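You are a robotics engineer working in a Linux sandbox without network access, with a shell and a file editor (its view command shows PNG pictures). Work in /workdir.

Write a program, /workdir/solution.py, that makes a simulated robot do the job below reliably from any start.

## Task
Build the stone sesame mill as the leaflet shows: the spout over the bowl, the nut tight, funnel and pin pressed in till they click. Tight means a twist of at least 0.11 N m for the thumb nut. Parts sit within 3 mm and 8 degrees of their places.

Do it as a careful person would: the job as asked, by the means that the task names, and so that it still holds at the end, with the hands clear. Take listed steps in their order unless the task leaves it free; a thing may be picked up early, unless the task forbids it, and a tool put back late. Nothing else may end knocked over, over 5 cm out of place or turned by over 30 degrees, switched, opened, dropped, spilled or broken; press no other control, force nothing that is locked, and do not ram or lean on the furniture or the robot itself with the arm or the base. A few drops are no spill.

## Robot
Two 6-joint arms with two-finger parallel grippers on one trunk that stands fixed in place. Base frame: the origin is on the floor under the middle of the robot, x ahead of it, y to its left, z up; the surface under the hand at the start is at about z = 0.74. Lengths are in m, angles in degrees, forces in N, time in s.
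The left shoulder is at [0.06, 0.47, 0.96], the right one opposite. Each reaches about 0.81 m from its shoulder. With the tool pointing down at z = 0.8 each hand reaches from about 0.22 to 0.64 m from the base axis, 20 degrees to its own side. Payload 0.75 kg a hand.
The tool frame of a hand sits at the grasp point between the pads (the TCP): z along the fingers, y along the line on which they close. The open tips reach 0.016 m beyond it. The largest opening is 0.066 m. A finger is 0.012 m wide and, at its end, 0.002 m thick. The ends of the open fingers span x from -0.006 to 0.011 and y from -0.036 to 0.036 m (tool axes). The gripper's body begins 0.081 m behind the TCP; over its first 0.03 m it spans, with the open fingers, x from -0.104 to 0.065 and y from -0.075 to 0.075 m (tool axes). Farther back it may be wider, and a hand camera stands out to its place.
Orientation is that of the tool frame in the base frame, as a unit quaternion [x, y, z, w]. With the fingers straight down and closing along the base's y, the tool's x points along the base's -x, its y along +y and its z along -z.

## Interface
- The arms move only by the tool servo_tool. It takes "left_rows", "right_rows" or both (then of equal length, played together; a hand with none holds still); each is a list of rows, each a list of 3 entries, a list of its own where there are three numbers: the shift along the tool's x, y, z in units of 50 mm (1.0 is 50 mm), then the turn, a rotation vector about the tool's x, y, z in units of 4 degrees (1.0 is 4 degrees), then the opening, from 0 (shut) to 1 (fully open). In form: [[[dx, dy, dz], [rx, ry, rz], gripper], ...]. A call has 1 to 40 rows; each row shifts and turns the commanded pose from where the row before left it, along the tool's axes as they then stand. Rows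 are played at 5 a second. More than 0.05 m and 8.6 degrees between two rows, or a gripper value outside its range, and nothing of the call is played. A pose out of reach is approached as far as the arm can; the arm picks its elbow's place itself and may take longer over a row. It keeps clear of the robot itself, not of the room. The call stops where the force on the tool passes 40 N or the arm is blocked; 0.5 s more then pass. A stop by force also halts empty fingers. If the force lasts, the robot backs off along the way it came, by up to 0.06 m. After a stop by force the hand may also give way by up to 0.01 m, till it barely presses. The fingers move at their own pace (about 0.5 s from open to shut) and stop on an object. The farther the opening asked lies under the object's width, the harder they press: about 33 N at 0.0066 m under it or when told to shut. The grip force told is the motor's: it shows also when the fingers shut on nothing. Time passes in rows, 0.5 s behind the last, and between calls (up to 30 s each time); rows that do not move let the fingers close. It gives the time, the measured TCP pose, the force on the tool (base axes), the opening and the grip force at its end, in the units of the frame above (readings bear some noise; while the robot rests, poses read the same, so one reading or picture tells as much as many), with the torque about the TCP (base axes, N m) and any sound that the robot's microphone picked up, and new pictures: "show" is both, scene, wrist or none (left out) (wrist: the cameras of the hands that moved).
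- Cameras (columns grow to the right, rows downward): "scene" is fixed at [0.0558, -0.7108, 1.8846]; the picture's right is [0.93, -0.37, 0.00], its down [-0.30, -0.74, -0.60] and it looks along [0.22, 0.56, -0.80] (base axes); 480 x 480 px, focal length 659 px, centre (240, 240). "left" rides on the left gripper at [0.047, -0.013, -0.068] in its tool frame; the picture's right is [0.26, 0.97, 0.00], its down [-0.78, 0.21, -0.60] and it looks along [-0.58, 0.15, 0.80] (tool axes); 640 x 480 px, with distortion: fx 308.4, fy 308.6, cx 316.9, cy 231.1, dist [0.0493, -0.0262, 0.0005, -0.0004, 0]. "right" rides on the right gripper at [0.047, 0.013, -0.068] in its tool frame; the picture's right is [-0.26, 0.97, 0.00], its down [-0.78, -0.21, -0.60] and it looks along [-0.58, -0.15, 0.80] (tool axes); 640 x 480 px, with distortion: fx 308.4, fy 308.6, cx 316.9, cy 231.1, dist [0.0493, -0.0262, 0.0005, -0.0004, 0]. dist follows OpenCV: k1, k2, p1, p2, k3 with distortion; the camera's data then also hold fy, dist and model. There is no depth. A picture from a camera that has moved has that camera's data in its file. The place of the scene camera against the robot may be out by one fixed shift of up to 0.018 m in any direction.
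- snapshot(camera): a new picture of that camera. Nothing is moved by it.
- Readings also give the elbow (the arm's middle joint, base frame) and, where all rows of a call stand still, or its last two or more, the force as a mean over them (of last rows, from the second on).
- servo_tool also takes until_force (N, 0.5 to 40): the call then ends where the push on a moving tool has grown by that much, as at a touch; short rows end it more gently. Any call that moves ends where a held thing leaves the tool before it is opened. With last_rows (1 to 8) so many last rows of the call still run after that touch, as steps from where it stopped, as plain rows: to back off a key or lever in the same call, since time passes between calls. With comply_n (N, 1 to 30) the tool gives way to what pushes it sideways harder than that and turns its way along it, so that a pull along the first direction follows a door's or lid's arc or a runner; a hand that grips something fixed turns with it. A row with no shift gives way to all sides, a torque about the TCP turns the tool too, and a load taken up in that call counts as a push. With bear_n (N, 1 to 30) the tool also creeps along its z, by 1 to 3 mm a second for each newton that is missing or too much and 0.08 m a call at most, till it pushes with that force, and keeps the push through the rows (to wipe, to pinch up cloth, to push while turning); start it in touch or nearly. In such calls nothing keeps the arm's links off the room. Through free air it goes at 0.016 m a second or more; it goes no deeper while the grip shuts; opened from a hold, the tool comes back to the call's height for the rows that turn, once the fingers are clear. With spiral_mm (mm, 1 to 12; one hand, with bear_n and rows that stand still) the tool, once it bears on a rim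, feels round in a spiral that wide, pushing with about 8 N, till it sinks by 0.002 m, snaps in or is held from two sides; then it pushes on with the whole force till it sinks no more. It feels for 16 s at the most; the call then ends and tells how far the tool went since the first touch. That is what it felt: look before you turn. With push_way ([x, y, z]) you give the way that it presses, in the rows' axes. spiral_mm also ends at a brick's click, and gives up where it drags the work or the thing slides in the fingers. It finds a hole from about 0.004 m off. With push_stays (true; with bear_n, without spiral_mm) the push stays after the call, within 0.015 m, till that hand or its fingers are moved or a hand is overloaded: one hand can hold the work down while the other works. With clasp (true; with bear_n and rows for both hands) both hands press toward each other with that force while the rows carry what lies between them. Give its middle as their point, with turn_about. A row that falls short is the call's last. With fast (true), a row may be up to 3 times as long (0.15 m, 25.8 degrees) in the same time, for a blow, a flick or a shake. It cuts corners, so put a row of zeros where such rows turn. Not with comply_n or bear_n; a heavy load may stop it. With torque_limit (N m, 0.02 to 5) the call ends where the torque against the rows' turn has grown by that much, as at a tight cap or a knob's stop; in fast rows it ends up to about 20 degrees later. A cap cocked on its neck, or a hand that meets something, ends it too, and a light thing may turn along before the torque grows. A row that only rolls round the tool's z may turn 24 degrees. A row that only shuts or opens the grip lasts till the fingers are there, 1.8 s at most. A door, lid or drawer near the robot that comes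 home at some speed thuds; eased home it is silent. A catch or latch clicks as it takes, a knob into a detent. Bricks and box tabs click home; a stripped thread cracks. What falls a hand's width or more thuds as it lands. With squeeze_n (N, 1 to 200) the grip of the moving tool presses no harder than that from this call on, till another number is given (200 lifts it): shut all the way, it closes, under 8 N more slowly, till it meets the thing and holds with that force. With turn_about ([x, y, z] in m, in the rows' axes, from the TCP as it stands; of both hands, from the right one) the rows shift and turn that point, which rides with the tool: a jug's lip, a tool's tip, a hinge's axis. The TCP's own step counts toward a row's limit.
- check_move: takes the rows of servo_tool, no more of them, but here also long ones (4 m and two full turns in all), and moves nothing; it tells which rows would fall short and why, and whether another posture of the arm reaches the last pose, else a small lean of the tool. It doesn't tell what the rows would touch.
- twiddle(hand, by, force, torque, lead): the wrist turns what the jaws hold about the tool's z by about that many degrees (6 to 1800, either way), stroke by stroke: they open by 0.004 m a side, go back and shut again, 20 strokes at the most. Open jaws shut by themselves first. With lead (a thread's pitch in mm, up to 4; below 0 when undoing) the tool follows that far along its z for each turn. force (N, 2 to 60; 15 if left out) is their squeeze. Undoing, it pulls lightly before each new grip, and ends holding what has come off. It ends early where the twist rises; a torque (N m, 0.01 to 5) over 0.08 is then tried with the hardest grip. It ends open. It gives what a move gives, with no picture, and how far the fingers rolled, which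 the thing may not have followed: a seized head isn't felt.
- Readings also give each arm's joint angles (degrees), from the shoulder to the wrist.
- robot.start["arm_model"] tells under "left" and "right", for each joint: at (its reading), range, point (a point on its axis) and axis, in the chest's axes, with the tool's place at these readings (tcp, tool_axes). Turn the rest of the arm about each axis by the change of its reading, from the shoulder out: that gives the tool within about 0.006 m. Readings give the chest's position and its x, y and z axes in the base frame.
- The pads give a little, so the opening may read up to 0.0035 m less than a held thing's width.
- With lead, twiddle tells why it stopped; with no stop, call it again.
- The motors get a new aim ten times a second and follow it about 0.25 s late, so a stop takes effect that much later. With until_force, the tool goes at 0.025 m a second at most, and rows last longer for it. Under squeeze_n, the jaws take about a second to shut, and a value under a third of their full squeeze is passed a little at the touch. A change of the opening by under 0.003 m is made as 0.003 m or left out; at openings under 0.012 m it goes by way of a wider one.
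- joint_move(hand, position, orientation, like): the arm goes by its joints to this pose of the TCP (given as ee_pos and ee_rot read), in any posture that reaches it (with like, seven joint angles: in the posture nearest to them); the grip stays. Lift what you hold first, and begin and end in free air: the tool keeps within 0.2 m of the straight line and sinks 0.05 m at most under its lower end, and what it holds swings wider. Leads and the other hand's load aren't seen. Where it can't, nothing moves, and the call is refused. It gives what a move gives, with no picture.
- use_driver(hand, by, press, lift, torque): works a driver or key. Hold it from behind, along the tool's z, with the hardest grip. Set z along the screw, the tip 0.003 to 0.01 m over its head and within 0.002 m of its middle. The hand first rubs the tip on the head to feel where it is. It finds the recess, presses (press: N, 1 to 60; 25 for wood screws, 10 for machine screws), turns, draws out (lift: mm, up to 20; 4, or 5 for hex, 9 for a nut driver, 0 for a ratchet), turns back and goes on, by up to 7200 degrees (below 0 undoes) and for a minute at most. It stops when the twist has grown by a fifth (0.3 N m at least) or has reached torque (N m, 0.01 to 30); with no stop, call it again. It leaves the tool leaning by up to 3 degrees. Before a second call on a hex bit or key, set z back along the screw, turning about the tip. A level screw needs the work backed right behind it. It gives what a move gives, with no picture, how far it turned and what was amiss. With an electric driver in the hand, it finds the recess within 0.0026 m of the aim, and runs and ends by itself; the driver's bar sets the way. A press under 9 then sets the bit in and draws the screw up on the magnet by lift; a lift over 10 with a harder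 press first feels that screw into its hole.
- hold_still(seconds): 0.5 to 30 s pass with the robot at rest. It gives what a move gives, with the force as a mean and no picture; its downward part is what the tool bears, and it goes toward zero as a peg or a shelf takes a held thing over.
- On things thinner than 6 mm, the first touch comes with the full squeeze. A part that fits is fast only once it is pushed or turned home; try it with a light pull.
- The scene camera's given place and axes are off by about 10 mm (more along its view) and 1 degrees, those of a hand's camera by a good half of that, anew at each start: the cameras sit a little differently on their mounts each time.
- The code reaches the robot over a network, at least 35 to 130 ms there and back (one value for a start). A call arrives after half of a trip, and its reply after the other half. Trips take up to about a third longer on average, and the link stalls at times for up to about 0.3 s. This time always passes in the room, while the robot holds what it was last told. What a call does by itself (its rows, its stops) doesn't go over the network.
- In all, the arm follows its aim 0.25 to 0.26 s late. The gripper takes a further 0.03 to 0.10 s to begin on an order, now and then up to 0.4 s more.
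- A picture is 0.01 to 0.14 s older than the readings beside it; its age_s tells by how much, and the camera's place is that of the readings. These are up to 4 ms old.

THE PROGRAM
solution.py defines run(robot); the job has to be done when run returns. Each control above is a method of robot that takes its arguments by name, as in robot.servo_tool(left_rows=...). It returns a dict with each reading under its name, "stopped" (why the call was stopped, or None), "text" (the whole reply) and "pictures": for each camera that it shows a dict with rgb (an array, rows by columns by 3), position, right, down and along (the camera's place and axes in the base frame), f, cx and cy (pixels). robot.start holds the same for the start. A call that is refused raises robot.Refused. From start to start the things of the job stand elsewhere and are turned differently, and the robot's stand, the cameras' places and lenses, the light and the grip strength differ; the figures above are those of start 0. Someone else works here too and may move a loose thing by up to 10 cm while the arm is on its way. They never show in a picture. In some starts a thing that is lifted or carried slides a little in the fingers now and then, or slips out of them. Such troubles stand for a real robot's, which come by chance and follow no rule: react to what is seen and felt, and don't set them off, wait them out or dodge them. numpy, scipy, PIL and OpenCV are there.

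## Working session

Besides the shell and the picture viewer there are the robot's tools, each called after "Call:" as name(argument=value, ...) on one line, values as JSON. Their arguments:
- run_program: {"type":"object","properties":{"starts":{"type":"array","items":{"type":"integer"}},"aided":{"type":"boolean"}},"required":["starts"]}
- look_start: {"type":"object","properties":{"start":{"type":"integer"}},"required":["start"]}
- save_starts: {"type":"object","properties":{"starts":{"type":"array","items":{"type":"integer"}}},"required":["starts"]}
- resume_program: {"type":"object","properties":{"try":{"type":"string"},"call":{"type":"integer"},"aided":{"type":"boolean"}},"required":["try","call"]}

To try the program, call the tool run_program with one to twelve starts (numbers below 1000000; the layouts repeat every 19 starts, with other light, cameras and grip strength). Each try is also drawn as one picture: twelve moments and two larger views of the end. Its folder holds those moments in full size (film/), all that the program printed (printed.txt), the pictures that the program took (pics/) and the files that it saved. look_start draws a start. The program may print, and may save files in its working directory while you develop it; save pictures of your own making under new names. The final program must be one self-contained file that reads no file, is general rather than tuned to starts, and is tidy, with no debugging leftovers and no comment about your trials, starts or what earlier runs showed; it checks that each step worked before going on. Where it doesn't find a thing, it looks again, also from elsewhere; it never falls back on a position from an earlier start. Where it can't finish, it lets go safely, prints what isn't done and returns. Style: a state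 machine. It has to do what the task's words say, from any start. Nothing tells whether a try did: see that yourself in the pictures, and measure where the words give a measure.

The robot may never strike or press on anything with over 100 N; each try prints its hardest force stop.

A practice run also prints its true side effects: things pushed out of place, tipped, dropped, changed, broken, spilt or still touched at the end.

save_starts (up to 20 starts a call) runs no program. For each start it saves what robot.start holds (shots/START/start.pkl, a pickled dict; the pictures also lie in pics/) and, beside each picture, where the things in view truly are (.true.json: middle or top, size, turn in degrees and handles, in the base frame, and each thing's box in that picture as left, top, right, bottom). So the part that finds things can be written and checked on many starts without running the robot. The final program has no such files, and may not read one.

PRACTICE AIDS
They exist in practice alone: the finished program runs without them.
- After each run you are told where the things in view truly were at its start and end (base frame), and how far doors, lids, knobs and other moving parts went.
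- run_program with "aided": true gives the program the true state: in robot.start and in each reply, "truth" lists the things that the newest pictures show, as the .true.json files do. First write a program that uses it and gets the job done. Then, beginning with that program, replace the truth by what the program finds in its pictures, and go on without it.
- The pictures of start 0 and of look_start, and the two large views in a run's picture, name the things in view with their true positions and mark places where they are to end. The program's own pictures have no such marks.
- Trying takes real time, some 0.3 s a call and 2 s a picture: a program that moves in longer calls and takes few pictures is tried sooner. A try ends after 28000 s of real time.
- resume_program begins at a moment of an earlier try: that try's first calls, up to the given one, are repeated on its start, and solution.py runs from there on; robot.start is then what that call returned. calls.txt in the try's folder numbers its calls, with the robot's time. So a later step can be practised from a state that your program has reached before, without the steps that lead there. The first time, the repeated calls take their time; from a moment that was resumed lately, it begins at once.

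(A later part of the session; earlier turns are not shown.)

```bash
cd /workdir; cat src/60_plan.py src/70_work.py
```

```text
# ---------------------------------------------------------------- planning grasps and views

HEADINGS = np.arange(0, 360, 10)
PAD_MIDDLE = 3 * MM
FINGERTIP = np.array([[x, 0, FINGER[0, 0]] for x in FINGER[0, 1:3]]) * MM
SIGHT = unit([-0.42, 0.0, 0.91])


def box_points(x0, x1, half_width, z0, z1):
    axes = [np.linspace(a, b, int(abs(b - a) / 14) + 2) for a, b in ((x0, x1), (-half_width, half_width), (z0, z1))]
    x, y, z = (grid.ravel() for grid in np.meshgrid(*axes))
    return np.c_[x, y, z][(x == x0) | (x == x1) | (np.abs(y) == half_width) | (z == z0)]


# The gripper's rail, its camera, the bracket opposite the camera and the wrist.
BODY = np.vstack([box_points(-20, 20, 76, -70, -97), box_points(20, 67, 28, -66, -90), box_points(-110, -30, 27, -93, -120)]
                 + [ring(45, z, count=10) for z in (-130, -170, -210)]) * MM


def hand_cloud(width):
    """Points on the fingers and the gripper's body, each with the room that it needs."""
    corners = finger_corners(width, np.array([16.5, 13, 9, 4, -1, -7, -13, -20, -28, -36, -44, -53, -62]))
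    corners[..., 1] = np.clip(corners[..., 1], -width / 2 - 0.033, width / 2 + 0.033)
    fingers = np.concatenate([corners, (corners + corners[:, :, [1, 3, 0, 2]]) / 2], 2).reshape(-1, 3)
    return np.vstack([np.c_[fingers, 1 * MM + 0.06 * (16.5 * MM - fingers[:, 2])], np.c_[BODY, np.full(len(BODY), 7 * MM)]])


@dataclass(frozen=True)
class Hold:
    """How a part is held: with the fingers closing across its axis on a band of this width.

    `spots` pair a height on its axis with the tool z that meets it, in mm, the best first;
    `leans` are the angles between axis and fingers; `squeeze` and `weight` are in N. Where the band is `shallow`,
    leaning fingers meet the axis with their leading corners. To press, the hand goes down by `plunge` from there.
    """
    width: float
    spots: tuple
    leans: tuple
    squeeze: float
    weight: float = 0.0
    shallow: bool = False
    plunge: float = 0.0
    leeway: float = 0.011

    @property
    def opening(self):
        return min(self.width + self.leeway, FULL_OPENING)

    def style(self, height, depth, lean):
        """The tool poses of one style at all headings. On a shallow band the fingers end at the same height however they lean."""
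        pad, axes = np.array([PAD_MIDDLE, 0, depth * MM]), leaning(HEADINGS, lean)
        if self.shallow:
            pad[0] += np.clip(0.12 * lean, -5.5, 5.5) * MM
            height += (depth - FINGER[0, 0]) - ((FINGERTIP - pad) @ axes[0, 2]).min() / MM
        return Pose(height * MM * UP - axes @ pad, axes)

    @cached_property
    def grasps(self):
        """Tool poses in the part's frame, by style and heading."""
        styles = [self.style(height, depth, lean) for height, depth in self.spots for lean in self.leans]
        return Pose(np.concatenate([style.p for style in styles]), np.concatenate([style.R for style in styles]))

    @cached_property
    def drawbacks(self):
        """What speaks against each style."""
        return np.array([0.1 * rank + (0.004 + 0.001 * self.weight) * abs(lean) + 0.1 * (lean < 0)
                         for rank in range(len(self.spots)) for lean in self.leans])


STEEP = (0, 10, 20, 28, 35, 40, 45, 50, 55, 60, -15, -28)
FLAT = STEEP + (66, 73, -36, -41, -48, -56)
ANY = FLAT + (85, 100, 115, -70, -90, -110)
HOLDS = {
    bowl: Hold(0.058, ((32, 4), (32, 8)), STEEP, 20, 0.6),
    pan: Hold(0.0396, ((8.8, 14),), STEEP, 200, 2.5, shallow=True),
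    bed: Hold(0.0302, ((30.3, 13),), STEEP, 200, 5.0, shallow=True),
    runner: Hold(0.040, ((36, 12),), STEEP, 200, 6.0, shallow=True),
    collar: Hold(0.026, ((8, 13), (9.5, 13)), STEEP, 20),
    nut: Hold(0.0295, ((10, 11), (12, 13)), STEEP, 20),
    funnel: Hold(0.0334, ((38, 9), (38, 12.5), (41, 12.5)), ANY, 20),
    pin: Hold(0.010, ((30, 12.5), (34, 14.5), (44, 13.5), (24, 13.5), (6, 13)), ANY, 200),
    grip: Hold(0.0222, ((33, 8), (36, 12)), FLAT, 20),
}
# Friction doesn't bear the push: the open fingers wedge in the funnel's mouth, and slide onto the pin's flange.
PRESSES = {funnel: Hold(0.004, ((51.5, 11),), STEEP, 0, shallow=True, plunge=9 * MM),
           pin: Hold(0.010, ((21.6, 14.5), (24.6, 14.5)), STEEP, 200, shallow=True, plunge=3 * MM, leeway=0.02)}


@dataclass
class Move:
    """One carrying of a part. `grasp` is the tool in the part's frame; `taken` and `held` are the part in the
    tool's frame, as the fingers shut on it and as it was last seen."""
    worth: float
    arm: Arm
    grasp: Pose
    goal: Pose
    to_seat: bool = True
    taken: Pose = None
    held: Pose = None


def squared(kind, pose):
    """A round part's pose, turned about its own axis so that its y is level."""
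    if kind.period:
        return pose
    return Pose(pose.p, about_z(bearing(pose.axis)) @ about_y(angle_between(pose.axis, UP)))


def spins(kind):
    """The turns about its axis with which a part may be put down. The runner can be turned once it is on."""
    return np.arange(0, 360, 10 if kind is runner else kind.period or 10)


def eased(count):
    """Shares from 0 to 1 in so many steps, short ones at both ends."""
    return (1 - np.cos(np.linspace(0, np.pi, count + 1))) / 2


class Planner:
    """Chooses grasps, views and routes. `whim` blurs its ranking, so that what has failed is tried another way."""

    def __init__(self, arms, scene):
        self.arms, self.scene = arms, scene
        self.whim, self.random = 0.0, np.random.default_rng(0)

    def rise(self, kind, pose):
        """How far a part has to be lifted from a pose to be free of all beneath it."""
        points, rest = pose.place(kind.shape.points), self.scene.supposing(kind, None)
        blocked = [lift for lift in np.arange(0.03, 0.16, 0.004) if rest.gaps(points + lift * UP).min() < 0.014]
        return max(blocked, default=0.03) + 0.004

    def merits(self, kind, pose, grasps, hold):
        """How well each arm can take or leave a part at a pose with each grasp; below 0 where it can't.

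        A stretched elbow mistakes its own friction for force, the more so under load.
        """
        rise, hover = self.rise(kind, pose), self.scene.hover(kind, pose)
        pose = pose.moved(-hover * UP) if abs(hover) < 4 * MM else pose
        tools, reach = pose @ grasps, []
        for arm in self.arms:
            low, high = arm.joints_for(tools), arm.joints_for(tools.moved(rise * UP))
            ease = np.minimum(np.minimum(joint_margin(low), joint_margin(high)) / 15,
                              (np.minimum(low, high)[:, 2] - JOINT_LOW[2]) / (25 + 5 * hold.weight))
            reach.append(np.where(np.abs(low - high).max(1) < 50, np.minimum(ease, 1), -1))
        reach = np.array(reach)
        room = np.where(reach.max(0) > 0, 2.5 * MM, -1.0)
        there, gone, wide = self.scene.supposing(kind, pose), self.scene.supposing(kind, None), hand_cloud(hold.opening)
        for scene, cloud, lift in ((there, wide[:16], 0.0), (there, wide[::7], 0.0), (there, wide, 0.0), (there, wide, 0.01),
                                   (there, wide, 0.025), (gone, hand_cloud(hold.width if hold.squeeze else hold.opening), -hold.plunge)):
            chosen = np.flatnonzero(room > 0)
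            if len(chosen):
                room[chosen] = np.minimum(room[chosen], scene.clearance(tools[chosen].moved(lift * UP), cloud))
        merits = 1 + np.sqrt(np.abs(room) / (2.5 * MM)) + np.sqrt(np.abs(reach)) + self.whim * self.random.random(reach.shape)
        return np.where((room > 0) & (reach > 0), merits, -9)

    def options(self, kind, pose, holds=HOLDS):
        """The merits of a part's usual grasps, by arm, style and heading."""
        return self.merits(kind, pose, holds[kind].grasps, holds[kind]).reshape(2, -1, len(HEADINGS))

    def pair(self, kind, start, taking, goal, leaving):
        """The best move from a start to a goal, given the options at both ends. A heavy part that tips on its way may swivel."""
        hold = HOLDS[kind]
        ends = (np.arange(len(HEADINGS))[:, None] + spins(kind) // 10) % len(HEADINGS)
        worth = taking[..., None] + leaving[..., ends] - hold.drawbacks[:, None, None]
        worth -= 0.002 * np.abs(wrapped(spins(kind), kind.period or 10))
        for arm, worths in zip(self.arms, worth) if hold.weight else ():
            first, last = (arm.joints_for(pose @ hold.grasps).reshape(-1, len(HEADINGS), 6) for pose in (start, goal))
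            halfway = arm.tool_at(((first[:, :, None] + last[:, ends]) / 2).reshape(-1, 6))
            level = (halfway.R[:, 2] * hold.grasps.R[:, 2].repeat(len(spins(kind)), 0)).sum(1)
            worths -= 0.006 * hold.weight * np.maximum(np.degrees(np.arccos(level.clip(-1, 1))) - 6, 0).reshape(worths.shape)
        arm, style, heading, k = np.unravel_index(worth.argmax(), worth.shape)
        return Move(worth.max(), self.arms[arm], hold.grasps[style * len(HEADINGS) + heading], goal @ upright([0, 0, 0], spins(kind)[k]))

    def stopovers(self, kind, arms):
        """Poses in which a part can be put down for a while, within reach of these arms."""
        for x, y, _ in self.scene.free_spots(kind, arms):
            for heading in range(0, kind.period or (360 if kind.tilts[0] else 1), 60):
                pose = resting(kind, about_z(heading) @ about_y(kind.tilts[0]), x, y)
                pose = pose.moved(-self.scene.hover(kind, pose) * UP)
                if self.scene.supposing(kind, None).gaps(pose.moved(0.01 * UP).place(kind.shape.points)).min() > 7 * MM:
                    yield pose

    def move(self, kind, seat, later=None):
        """The next move of a part: to its seat, or else to a stopover from which that can be done,
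        now or, if a `later` planner is given, in that one's scene."""
        start = self.scene.poses[kind]
        taking, leaving = self.options(kind, start), (later or self).options(kind, seat)
        best = self.pair(kind, start, taking - 9 * bool(later), seat, leaving)
        arms = [self.arms[options.max((1, 2)).argmax()] for options in (taking, leaving)]
        for stopover in self.stopovers(kind, arms) if taking.max() > 0 and leaving.max() > 0 else ():
            if best.worth > (3.6 if best.to_seat else 4.2):
                break
            there = self.options(kind, stopover)
            first = self.pair(kind, start, taking, stopover, there)
            second = self.pair(kind, stopover, later.options(kind, stopover) if later else there, seat, leaving)
            best = max(best, replace(first, worth=min(first.worth, second.worth - 0.8), to_seat=False), key=lambda move: move.worth)
        return best if best.worth > 0 else None

    def leaving(self, kind, arm, held, place):
        """The best tool pose for leaving a part at a place, as it lies in the hand, or None."""
        turns = spins(kind)
        grasps = Pose(np.zeros((len(turns), 3)), about_z(turns)) @ held.inverse()
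        merits = self.merits(kind, place, grasps, HOLDS[kind])[self.arms.index(arm)] - 0.004 * np.abs(wrapped(turns))
        return place @ grasps[merits.argmax()] if merits.max() > 0 else None

    def pressing(self, kind):
        """The arm and the grasp that yield least in pressing a part home."""
        pose, hold, choices = self.scene.poses[kind], PRESSES[kind], []
        for arm, merits in zip(self.arms, self.options(kind, pose, PRESSES) - hold.drawbacks[:, None]):
            for k in np.flatnonzero(merits > 0):
                q = arm.joints_for(pose @ hold.grasps[k])
                choices.append((merits.flat[k] - np.sum((arm.give(q, push=20) / 5) ** 2) - 0.02 * max(55 - q[2], 0), arm, hold.grasps[k]))
        if not choices:
            raise Trouble(f"no hand can press the {kind.name}")
        return max(choices, key=lambda choice: choice[0])[1:]

    def stroke(self, kind):
        """The arm and the run of tool poses, in the part's frame, that turn it farthest clockwise; or None."""
        pose, grasps, count = self.scene.poses[kind], HOLDS[kind].grasps, len(HEADINGS)
        runs = []
        for arm, options in zip(self.arms, self.options(kind, pose)):
            postures = arm.joints_for(pose @ grasps)
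            for style, first in np.argwhere(options > 2.2):
                run = style * count + (first - np.arange(13)) % count
                good = (options.ravel()[run] > 2.2) & (np.abs(np.diff(postures[run], axis=0, prepend=postures[run[:1]])).max(1) < 25)
                run = run[:np.argmin(np.r_[good, False])]
                runs.append((len(run) + 6 * (options.ravel()[run].min() - HOLDS[kind].drawbacks[style]), arm, grasps[run]))
        return max(runs, key=lambda run: run[0])[1:] if runs else None

    def vantages(self, arm, target, distance, wishes):
        """For each wished heading (from the arm's own) and lean, the nearest free tool pose that shows the target."""
        headings, leans, scales = (grid.ravel() for grid in np.meshgrid(np.arange(-90, 91, 10), np.arange(-25, 56, 5), [1, 1.25, 1.6]))
        axes = leaning(bearing(target - SHOULDER[arm.side]) + headings, leans)
        tools = Pose(target - (axes @ (CAMERA_PLACE[arm.side] + distance * scales[:, None] * SIGHT)[..., None])[..., 0], axes)
        postures = arm.joints_for(tools)
        free = np.flatnonzero((joint_margin(postures) > 3) & (postures[:, 2] > 30))
        free = free[self.scene.clearance(tools[free], hand_cloud(FULL_OPENING)) > 0.018]
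        chosen = [free[np.argmin(np.hypot(headings[free] - heading, leans[free] - lean) + 50 * scales[free])]
                  for heading, lean in wishes if len(free)]
        return [tools[k] for k in dict.fromkeys(chosen)]

    def route(self, arm, end, cloud, scene, pace=1.0):
        """Postures that ease from the present one to another, arching over whatever stands between."""
        shares, routes = eased(int(1.5 * len(arm.between(arm.goal, end))) + 4)[:, None], []
        for height in (0, 2, 4, 7, 10, 14, 19, 25):
            postures = arm.goal + shares * (end - arm.goal) + np.sqrt(np.abs(np.sin(np.pi * shares))) * [0, -height, 0, 0, 0, 0]
            tools = arm.tool_at(postures)
            room = scene.clearance(tools, cloud)
            gone = [np.linalg.norm(tools.p - tools.p[k], axis=1) for k in (0, -1)]
            spare = (room - np.minimum(0.02, np.minimum(room[0] + 0.1 * gone[0], room[-1] + 0.1 * gone[1]))).min()
            routes.append((spare - 0.15 * MM * height, postures, tools))
            if spare > -2 * MM:
                break
        _, postures, tools = max(routes, key=lambda route: route[0])
        turns = turn_of(tools.R[:-1].swapaxes(1, 2) @ tools.R[1:])
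        rows = np.maximum(np.linalg.norm(np.diff(tools.p, axis=0), axis=1) / 0.048, np.linalg.norm(turns, axis=1) / 8.3)
        way = np.r_[0, np.cumsum(rows)]
        marks = way[-1] * eased(int(1.4 * way[-1] / pace) + 3)[1:]
        return np.transpose([np.interp(marks, way, angles) for angles in postures.T])


# ---------------------------------------------------------------- moving about and looking

# Survey poses of the left hand: x, y, heading, lean and sideways tilt. The right hand's are their mirror images.
SURVEY = [(0.34, 0.19, -15, -20, 5), (0.37, 0.12, 65, -15, 20), (0.49, 0.07, 45, -25, 20), (0.51, 0.25, -80, -15, 0),
          (0.47, 0.52, -90, -20, -15), (0.32, 0.5, -85, -25, -10), (0.4, 0.55, -20, -25, 15), (0.36, 0.45, -10, -25, -20),
          (0.31, 0.44, 20, -15, 25)]
SURVEY_POSTURES = [inverse("left", Pose(np.array([x, y, 1.0]), leaning(heading, lean) @ turn([tilt, 0, 0])))
                   for x, y, heading, lean, tilt in SURVEY]
# An idle hand waits here, out of the way and facing the middle of the table.
PARKED = inverse("left", Pose(np.array([0.27, 0.4, 1.04]), leaning(-58, 28)))
# Small shapes find chance edges easily.
SMALL_DOUBT = 0.12


def convincing(fit, doubt=0.0):
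    return fit.support > 0.22 + doubt


def fit_in_hand(kind, taken, view):
    """Two fits of a held part in the tool's frame: as it was taken, and as it may have slid or swivelled since."""
    def fit_from(guess, slide, tip, spin, searches):
        spread = np.diag(np.r_[np.array([slide, 0.8, slide]) * MM, np.radians([0.8, tip, 0.8])])
        spread = np.c_[spread, np.r_[0, 0, 0, np.radians(spin) * guess.axis]]
        return fit_shape(kind.shape, guess, [(view, view.arm.camera_mount())], spread, (), searches)

    slid = fit_from(taken, 4, 9, 2.3, 2)
    if slid.evidence < 0.42:
        guesses = [taken.turned(about_y(angle), np.array([PAD_MIDDLE, 0, 0.012])).moved(-sink * MM * view.tool.R[2])
                   for angle in range(-75, 76, 15) for sink in ((0, 3, 6, 9) if abs(angle) < 20 else (0,))]
        slid = max([slid] + [fit_from(guess, 4, 9, 4, 2) for guess in guesses], key=lambda fit: fit.evidence)
        for spread in ((2, 3, 5), (1, 2, 3), (3, 5, 8)) * 2:
            slid = max(slid, fit_from(slid.pose, *spread, 1), key=lambda fit: fit.evidence)
    return fit_from(taken, 0.8, 1.5, 2.3, 1), slid


class Worker:
    """Moves the arms through free air and keeps the scene up to date from their cameras."""

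    def __init__(self, robot):
        self.arms = [Arm(robot, side) for side in ("left", "right")]
        self.scene = Scene()
        self.planner = Planner(self.arms, self.scene)
        self.close_ups, self.troubles, self.dead_ends = [], Counter(), []

    def doubt(self, kind):
        """How much better than large shapes a part has to fit; less so each time that it gave trouble."""
        return max(SMALL_DOUBT - 0.04 * self.troubles[kind], 0.0) * kind.small

    def partner(self, arm):
        return self.arms[1 - self.arms.index(arm)]

    def nearest(self, point):
        return min(self.arms, key=lambda arm: np.linalg.norm(SHOULDER[arm.side] - point))

    def go(self, arm, posture, kind=None, held=None):
        """Moves an arm to a posture, with a part of this kind in its fingers if one is given."""
        cloud = hand_cloud(max(arm.opening, arm.width))
        if kind:
            cloud = np.vstack([cloud, np.pad(held.place(kind.shape.points), ((0, 0), (0, 1)))])
        if arm.adrift:
            arm.anchor()
        arm.follow(self.planner.route(arm, posture, cloud, self.scene.supposing(kind, None), 0.6 if kind else 1.0), rest=2)
        arm.learn()

    def park(self, arm):
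        if np.abs(arm.goal - PARKED * MIRROR[arm.side]).max() > 1:
            arm.opening = FULL_OPENING
            self.go(arm, PARKED * MIRROR[arm.side])

    def travel(self, arm, posture, kind=None, held=None):
        self.park(self.partner(arm))
        self.go(arm, posture, kind, held)

    def look(self, arm, target, distance, wishes):
        views, arm.opening = [], FULL_OPENING
        for tool in self.planner.vantages(arm, target, distance, wishes):
            with suppress(Stopped):
                self.travel(arm, arm.joints_for(tool))
                views.append(arm.snapshot())
        return views

    def look_at(self, arm, kind, pose, lean):
        size = max(kind.shape.extent, 0.4 * kind.shape.height) if kind in LOOSE else kind.shape.radius
        views = self.look(arm, middle_of(kind, pose), 0.11 + 1.2 * size, [(-35, lean), (35, lean)])
        return views + (self.look(arm, pose.place(SPOUT.mean((0, 1))), 0.19, [(0, 0)]) if kind is pan else [])

    def overview(self):
        views = []
        for arm, postures in zip(self.arms, (SURVEY_POSTURES, SURVEY_POSTURES[::-1])):
            arm.opening = FULL_OPENING
            for posture in postures:
                self.travel(arm, posture * MIRROR[arm.side])
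                views.append(arm.snapshot())
        return views

    def others(self, kind, pose):
        """The things that may hide part of one at this pose."""
        return [(other.shape, place) for other, place in self.scene.poses.items()
                if other is not kind and other.shape.radius and np.linalg.norm((place.p - pose.p)[:2]) < 0.15]

    def refit(self, kind, views, spread, searches=1, guess=None):
        pose = guess or self.scene.poses[kind]
        fit = fit_shape(kind.shape, pose, in_room(views), spread, self.others(kind, pose), searches)
        plog('   refit', kind.name, 'sup %.2f n %d' % (fit.support, fit.count), 'moved', ((fit.pose.p - pose.p) * 1e3).round(1), turn_of(fit.pose.R @ pose.R.T).round(1))  # DEV
        KEEP.append((kind, fit.pose, views))  # DEV
        return fit

    def inspect(self, kind, guess, arm):
        """Takes a close look at where a loose thing may be; gives its fit there and the views."""
        views = self.look_at(arm, kind, guess, 5)
        lodgings = self.scene.lodgings(kind, middle_of(kind, guess)) if self.troubles[kind] and kind in (pan, bed, runner) else ()
        fit = fit_resting(kind, guess, in_room(views), self.others(kind, guess), self.scene.hover, lodgings)
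        plog('   inspect', kind.name, arm.side, 'sup %.2f' % fit.support, 'moved', ((middle_of(kind, fit.pose) - middle_of(kind, guess)) * 1e3).round(1), 'tilt %.0f' % angle_between(fit.pose.axis, UP), 'yaw %.1f' % bearing(fit.pose.R[:, 0]), 'flecks %.3f' % fleck_depth(fit.pose, in_room(views)) if kind is runner else '', 'hover %.1f' % (1e3 * self.scene.hover(kind, fit.pose)), middle_of(kind, fit.pose).round(4), TRUTH.get(TN[kind], {}).get('centre'), TRUTH.get(TN[kind], {}).get('yaw'))  # DEV
        KEEP.append((kind, fit.pose, views))  # DEV
        return fit, views

    def candidates(self, kind, views, allowed):
        """The likeliest poses of a loose thing in the views, other than at places already looked at in vain."""
        for spot in self.dead_ends:
            allowed = allowed & (self.scene.distances(spot) > 0.025)
        known = [pose.place(other.shape.points) for other, pose in self.scene.poses.items() if other in LOOSE]
        finder = Finder(views, self.scene.boards, known)
        poses = finder.find(kind, allowed & self.scene.room_for(kind))[:4]
        plog('   seek', kind.name, finder.log)  # DEV
        return poses

    def leads(self, kind, last):
        """Where to look for a loose thing: where it last was, round about there, and on the whole table."""
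        if last is not None:
            yield last
            spot = np.r_[middle_of(kind, last)[:2], TABLE_TOP]
            views = self.look(self.nearest(spot), spot, 0.26, [(-50, 0), (0, -15), (50, 0), (0, 20)])
            yield from self.candidates(kind, views, self.scene.distances(spot) < 0.16)
        yield from self.candidates(kind, self.overview(), self.scene.table)

    def search(self, kind, arm=None):
        """The pose of a loose thing, wherever it has got to, or None. If no fit is beyond doubt, the best has to do."""
        last, looks = self.scene.poses.pop(kind, None), [(Fit(None, 0.0, 0), [])]
        for guess in self.leads(kind, last):
            fit, views = self.inspect(kind, guess, arm if arm and guess is last else self.nearest(guess.p))
            looks.append((fit, views))
            if convincing(fit, (SMALL_DOUBT + 0.03 * min(self.troubles[kind], 3)) * kind.small):
                break
            if guess is not last and not convincing(fit, 0.04):
                self.dead_ends.append(middle_of(kind, guess))
        fit, self.close_ups = max(looks, key=lambda look: look[0].support)
        if not convincing(fit, 0.5 * self.doubt(kind)):
            return None
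        self.dead_ends = []
        return squared(kind, fit.pose)
```

```bash
cd /workdir; cat src/*.py | grep -v '# DEV' | awk 'length>120' | wc -l; cat src/*.py | grep -v '# DEV' | awk 'length>130' | wc -l;  cat src/*.py | grep -v '# DEV' | wc; head -c 1500 runs/042_start104/calls.txt; echo; grep -n -i -E 'click|snap|thud|left the tool' runs/042_start104/calls.txt | cut -c1-200 | grep -v snapshot | head; ls runs/042_start104; cat w/ed.py; which black ruff flake8 autopep8 yapf pycodestyle
```

```text
63
12
   2238   14692  119230
1 0.8 s joint_move
2 4.6 s servo_tool
3 5.4 s joint_move
4 7.8 s servo_tool
5 7.9 s snapshot
6 12.3 s servo_tool
7 12.4 s snapshot
8 14.8 s servo_tool
9 14.9 s snapshot
10 21.2 s servo_tool
11 21.2 s snapshot
12 24.5 s servo_tool
13 24.6 s snapshot
14 27.0 s servo_tool
15 27.1 s snapshot
16 31.3 s servo_tool
17 31.4 s snapshot
18 34.0 s servo_tool
19 34.1 s snapshot
20 37.7 s servo_tool
21 37.8 s snapshot
22 42.2 s servo_tool
23 46.6 s servo_tool
24 46.7 s snapshot
25 50.3 s servo_tool
26 50.6 s snapshot
27 53.2 s servo_tool
28 53.3 s snapshot
29 57.5 s servo_tool
30 57.6 s snapshot
31 60.0 s servo_tool
32 60.1 s snapshot
33 63.4 s servo_tool
34 63.4 s snapshot
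35 69.7 s servo_tool
36 69.8 s snapshot
37 72.2 s servo_tool
38 72.2 s snapshot
39 76.7 s servo_tool
40 76.8 s snapshot
41 87.0 s servo_tool
42 87.1 s snapshot
43 89.7 s servo_tool
44 89.8 s snapshot
45 92.4 s servo_tool
46 92.5 s snapshot
47 96.9 s servo_tool
48 100.7 s servo_tool
49 100.8 s snapshot
50 103.8 s servo_tool
51 103.9 s snapshot
52 106.5 s servo_tool
53 106.6 s snapshot
54 138.0 s servo_tool
55 143.0 s servo_tool
56 143.1 s snapshot
57 146.9 s servo_tool
58 147.0 s snapshot
59 152.7 s servo_tool
60 152.8 s snapshot
61 156.8 s servo_tool
62 156.9 s snapshot
63 160.9 s servo_tool
64 161.0 s snapshot
65 162.3 s servo_tool
66 162.3 s snapshot
67 164.3 s servo_tool
68 165.9 s servo_tool
69 165.9 s snapshot
70 167.8 s servo_tool
71 169.8 s servo_tool
72 169.9 s snapshot
73 176.5 s servo_tool
74 176.6 s snapshot
calls.txt
ck
film
film.png
log.txt
pics
printed.txt
solution.py
survey.pkl
v.pkl
import sys
def sub(path, old, new, count=1):
    s=open(path).read()
    assert s.count(old)>=1, ('missing', path, old[:60])
    assert count!=1 or s.count(old)==1, ('ambiguous', path, old[:60])
    open(path,'w').write(s.replace(old,new))
def func(path, name, new, indent='    '):
    "replaces the def of that name"
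    import re
    import textwrap
    if new and new.strip('\n').startswith(('def','@')): new=textwrap.indent(new,indent)
    s=open(path).read()
    m=re.search(r'^%sdef %s\(.*?(?=^%s\S|^\S|\Z)'%(indent,name,indent) if indent else r'^def %s\(.*?(?=^\S|\Z)'%name, s, re.S|re.M)
    assert m, name
    tail=re.search(r'\n*$', m.group(0)).group(0)
    open(path,'w').write(s[:m.start()]+new.strip('\n')+tail+s[m.end():] if new else s[:m.start()]+s[m.end():])which: no black in (/usr/local/sbin:/usr/local/bin:/usr/sbin:/usr/bin:/sbin:/bin)
which: no ruff in (/usr/local/sbin:/usr/local/bin:/usr/sbin:/usr/bin:/sbin:/bin)
which: no flake8 in (/usr/local/sbin:/usr/local/bin:/usr/sbin:/usr/bin:/sbin:/bin)
which: no autopep8 in (/usr/local/sbin:/usr/local/bin:/usr/sbin:/usr/bin:/sbin:/bin)
which: no yapf in (/usr/local/sbin:/usr/local/bin:/usr/sbin:/usr/bin:/sbin:/bin)
which: no pycodestyle in (/usr/local/sbin:/usr/local/bin:/usr/sbin:/usr/bin:/sbin:/bin)
```

```bash
cd /workdir; for f in src/*.py; do awk -v f=$f 'length>120 && !/# DEV/ {print f":"NR": "$0}' $f; done
```

```text
src/10_geom.py:115:     bend = np.arccos(np.clip((x * x + y * y + z * z - UPPER_ARM ** 2 - FOREARM ** 2) / (2 * UPPER_ARM * FOREARM), -1, 1))
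src/20_arm.py:71:             if np.linalg.norm(np.diff(poses.p, axis=0), axis=1).max() < 0.048 and np.linalg.norm(turns, axis=1).max() < 8.3:
src/20_arm.py:97:         """How far the joints yield while the tool bears its load, pushes down (N) and twists about the vertical (N m)."""
src/20_arm.py:134:             if np.hypot(*self.lag[:2]) < tolerance * (1 + attempt / 4) and abs(self.lag[2]) < (1.5 + attempt / 2 + self.load) * MM:
src/40_shape.py:46:         self.distances = np.float32(ndimage.distance_transform_edt(1 - np.pad(inside, ((halo, halo), (0, halo)))) * self.CELL)
src/40_shape.py:52:         gap = self.distances[rows, np.minimum(np.hypot(x, y) / self.CELL + 0.5, self.distances.shape[1] - 1).astype(int)]
src/40_shape.py:106:                          + [rectangle(x - a, x + a, b, z) for x, _, a, b, _, top in self.blocks for z in (0.7 * top, top)])
src/42_parts.py:22: PAN = Shape([(0, 0), (62, 0), (70, 15.5), (69.8, 16), (66.3, 16), (58.7, 4.2), (19.8, 4.2), (19.8, 13.4), (19.5, 14), (0, 14)],
src/42_parts.py:38: FUNNEL = Shape([(0, 0), (4.4, 0), (5.65, 2.5), (5.65, 11.8), (8.7, 11.8), (8.7, 13.4), (16.55, 31.4), (16.7, 43.7), (0, 43.7)],
src/45_fit.py:33:     points, tangents, wired = shape.edges(pose.local(camera.p), max(6 * scale, shape.radius / 20, shape.wire_length / 100))
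src/45_fit.py:38:     keep = view.shows(pixels) & (local[:, 2] > 0.02) & (np.linalg.norm(along, axis=1) > 0.3) & (wired | (not only_wires))
src/45_fit.py:56:     return np.vstack([np.zeros((0, 2 * reach + 1))] + [s[0] for s in strips]), np.vstack([np.zeros((0, 6))] + [s[1] for s in strips])
src/50_find.py:108:         tone, beside = (cv2.filter2D(chance, -1, area / area.sum(), borderType=cv2.BORDER_CONSTANT) for area in (inside, around))
src/50_find.py:185:         spread = freedom(shift, 2.5 if flat else 3.5, 0.5 if level else 1.5 if flat else slack, 2 if kind.period else slack)
src/50_find.py:195:     starts = [(pose.moved(-hover(kind, pose) * UP), flat) for pose, flat in starts] + [(pose, False) for pose in lodgings]
src/50_find.py:228:                 nearby, length = cv2.dilate(score, np.ones((11, 11))), rotation[:2, 2] * (kind.shape.height + 0.01) / cell
src/50_find.py:232:         peaks = np.argwhere((best == ndimage.maximum_filter(best, int(0.04 / cell))) & (best > max(0.02, 0.4 * best.max())))
src/55_scene.py:105:         rotations = np.array([about_z(heading) @ about_y(tilt) for tilt in range(0, 50, 4) for heading in range(0, 360, 20)])
src/55_scene.py:127:         taken = self.supposing(kind, None).gaps(np.dstack([self.spots[..., :2], ground + 6 * MM]).reshape(-1, 3)) < 2 * MM
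src/55_scene.py:133:         merit = np.minimum(room - size, 0.06) - 0.1 * self.distances(self.poses[base].p) - 0.5 * np.maximum(strain - 0.12, 0)
src/60_plan.py:16: BODY = np.vstack([box_points(-20, 20, 76, -70, -97), box_points(20, 67, 28, -66, -90), box_points(-110, -30, 27, -93, -120)]
src/60_plan.py:25:     return np.vstack([np.c_[fingers, 1 * MM + 0.06 * (16.5 * MM - fingers[:, 2])], np.c_[BODY, np.full(len(BODY), 7 * MM)]])
src/60_plan.py:50:         """The tool poses of one style at all headings. On a shallow band the fingers end at the same height however they lean."""
src/60_plan.py:148:         for scene, cloud, lift in ((there, wide[:16], 0.0), (there, wide[::7], 0.0), (there, wide, 0.0), (there, wide, 0.01),
src/60_plan.py:149:                                    (there, wide, 0.025), (gone, hand_cloud(hold.width if hold.squeeze else hold.opening), -hold.plunge)):
src/60_plan.py:153:         merits = 1 + np.sqrt(np.abs(room) / (2.5 * MM)) + np.sqrt(np.abs(reach)) + self.whim * self.random.random(reach.shape)
src/60_plan.py:161:         """The best move from a start to a goal, given the options at both ends. A heavy part that tips on its way may swivel."""
src/60_plan.py:170:             worths -= 0.006 * hold.weight * np.maximum(np.degrees(np.arccos(level.clip(-1, 1))) - 6, 0).reshape(worths.shape)
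src/60_plan.py:172:         return Move(worth.max(), self.arms[arm], hold.grasps[style * len(HEADINGS) + heading], goal @ upright([0, 0, 0], spins(kind)[k]))
src/60_plan.py:196:             best = max(best, replace(first, worth=min(first.worth, second.worth - 0.8), to_seat=False), key=lambda move: move.worth)
src/60_plan.py:212:                 choices.append((merits.flat[k] - np.sum((arm.give(q, push=20) / 5) ** 2) - 0.02 * max(55 - q[2], 0), arm, hold.grasps[k]))
src/60_plan.py:225:                 good = (options.ravel()[run] > 2.2) & (np.abs(np.diff(postures[run], axis=0, prepend=postures[run[:1]])).max(1) < 25)
src/60_plan.py:227:                 runs.append((len(run) + 6 * (options.ravel()[run].min() - HOLDS[kind].drawbacks[style]), arm, grasps[run]))
src/60_plan.py:232:         headings, leans, scales = (grid.ravel() for grid in np.meshgrid(np.arange(-90, 91, 10), np.arange(-25, 56, 5), [1, 1.25, 1.6]))
src/60_plan.py:234:         tools = Pose(target - (axes @ (CAMERA_PLACE[arm.side] + distance * scales[:, None] * SIGHT)[..., None])[..., 0], axes)
src/60_plan.py:246:             postures = arm.goal + shares * (end - arm.goal) + np.sqrt(np.abs(np.sin(np.pi * shares))) * [0, -height, 0, 0, 0, 0]
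src/70_work.py:5:           (0.47, 0.52, -90, -20, -15), (0.32, 0.5, -85, -25, -10), (0.4, 0.55, -20, -25, 15), (0.36, 0.45, -10, -25, -20),
src/70_work.py:62:         arm.follow(self.planner.route(arm, posture, cloud, self.scene.supposing(kind, None), 0.6 if kind else 1.0), rest=2)
src/70_work.py:111:         lodgings = self.scene.lodgings(kind, middle_of(kind, guess)) if self.troubles[kind] and kind in (pan, bed, runner) else ()
src/80_build.py:6:     it slides on, and its opening catches within `play`; from `ready` above it, it needs no more carrying (all in mm)."""
src/80_build.py:17:          runner: Seat(base, 0, 104, 68, 3.2), collar: Seat(runner, 0, 42, 26, 3.0), nut: Seat(runner, 0, 55.3, 13.4, 1.8, 10),
src/80_build.py:18:          funnel: Seat(runner, -36, 16.3, 12, 1.8, 8.5), pin: Seat(runner, 36, 16.1, 13.5, 1.8, 10.5), grip: Seat(pin, 0, 16, 40, 2.2)}
src/80_build.py:99:         now, later = (planner.options(kind, self.scene.poses[kind]).max() for planner in (self.planner, self.foresight(kind)))
src/80_build.py:131:         return [view for arm in self.arms[::-1] for view in self.look(arm, spindle, 0.19, [(-35, 15), (0, 32), (35, 15)])]
src/80_build.py:134:         """Makes sure that the idle hand's camera still shows the base in its place, though the other arm may hide much of it."""
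src/80_build.py:149:         """Measures how the part lies in the fingers, unless they hide it, and tells whether it has turned much in them."""
src/80_build.py:174:         if self.kind in (bed, runner) and np.linalg.norm(way) > LIFTING_REACH and self.scene.hover(self.kind, pose) < 5 * MM:
src/80_build.py:191:         sways = [upright(about_z(np.degrees(3 * phase)) @ [1.5 * MM * np.sin(phase / 2), 0, height], 4 * np.sin(2 * phase))
src/80_build.py:193:         self.move.arm.follow([self.move.arm.joints_for(self.move.goal @ sway @ self.move.held.inverse()) for sway in sways])
src/80_build.py:210:         """Pushes down from a tool pose harder and harder, till there is a click or the tool has sunk or strayed too far."""
src/80_build.py:214:             if self.clicked() or -gone[2] > depth or np.hypot(*gone[:2]) > stray or arm.reply[arm.side + "_force"][2] > 31:
src/80_build.py:244:         starts = [seat.moved(height * UP).turned(lean, seat.p + (height + 2 * MM) * UP) for height in heights for lean in leans]
src/80_build.py:245:         fit = max((fit_shape(kind.shape, start, in_room(views), freedom(1.5, 3, 3 if kind is pin else 2, 2), self.others(kind, seat))
src/80_build.py:258:         return oriented(kind, fit.pose, in_room(views), self.others(kind, seat), SPOUT_TRUST) if kind.period else squared(kind, fit.pose)
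src/80_build.py:261:         """Changes the move so that it ends where the part was taken or on free ground, but not where it has just failed.
src/80_build.py:264:         places = [origin] * int(self.scene.hover(kind, origin) < 5 * MM) + list(self.planner.stopovers(kind, [self.arm]))
src/80_build.py:352:         views = self.look_at(move.arm, *((kind, move.goal) if kind is bowl else (carrier, self.scene.poses[carrier])), 18)
src/80_build.py:353:         fit = self.refit(carrier, views, freedom(2, 1, 1.5 if carrier is pin else 0.2, 4 if carrier is runner else 1), 2)
src/80_build.py:377:         views = [view] + [seen for seen in self.close_ups if seen.arm is arm and np.linalg.norm(fit.pose.p - pose.p) < 2 * MM]
src/80_build.py:473:         arc = [self.scene.poses[runner] @ upright([0, 0, 0], -part) for part in np.linspace(0, angle, int(abs(angle) / 5) + 2)]
src/80_build.py:510:         open fingers. They slip on the nut before the mill turns along, so their squeeze is raised only as far as needed.
src/80_build.py:551:         """Looks whether the part sits in its place. The runner's turn is told by its marks, later by the parts that ride on it."""
src/80_build.py:560:         fit = max((self.refit(kind, views, spread, 2, guess) for guess in [poses[kind]] + guesses), key=lambda fit: fit.support)
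```

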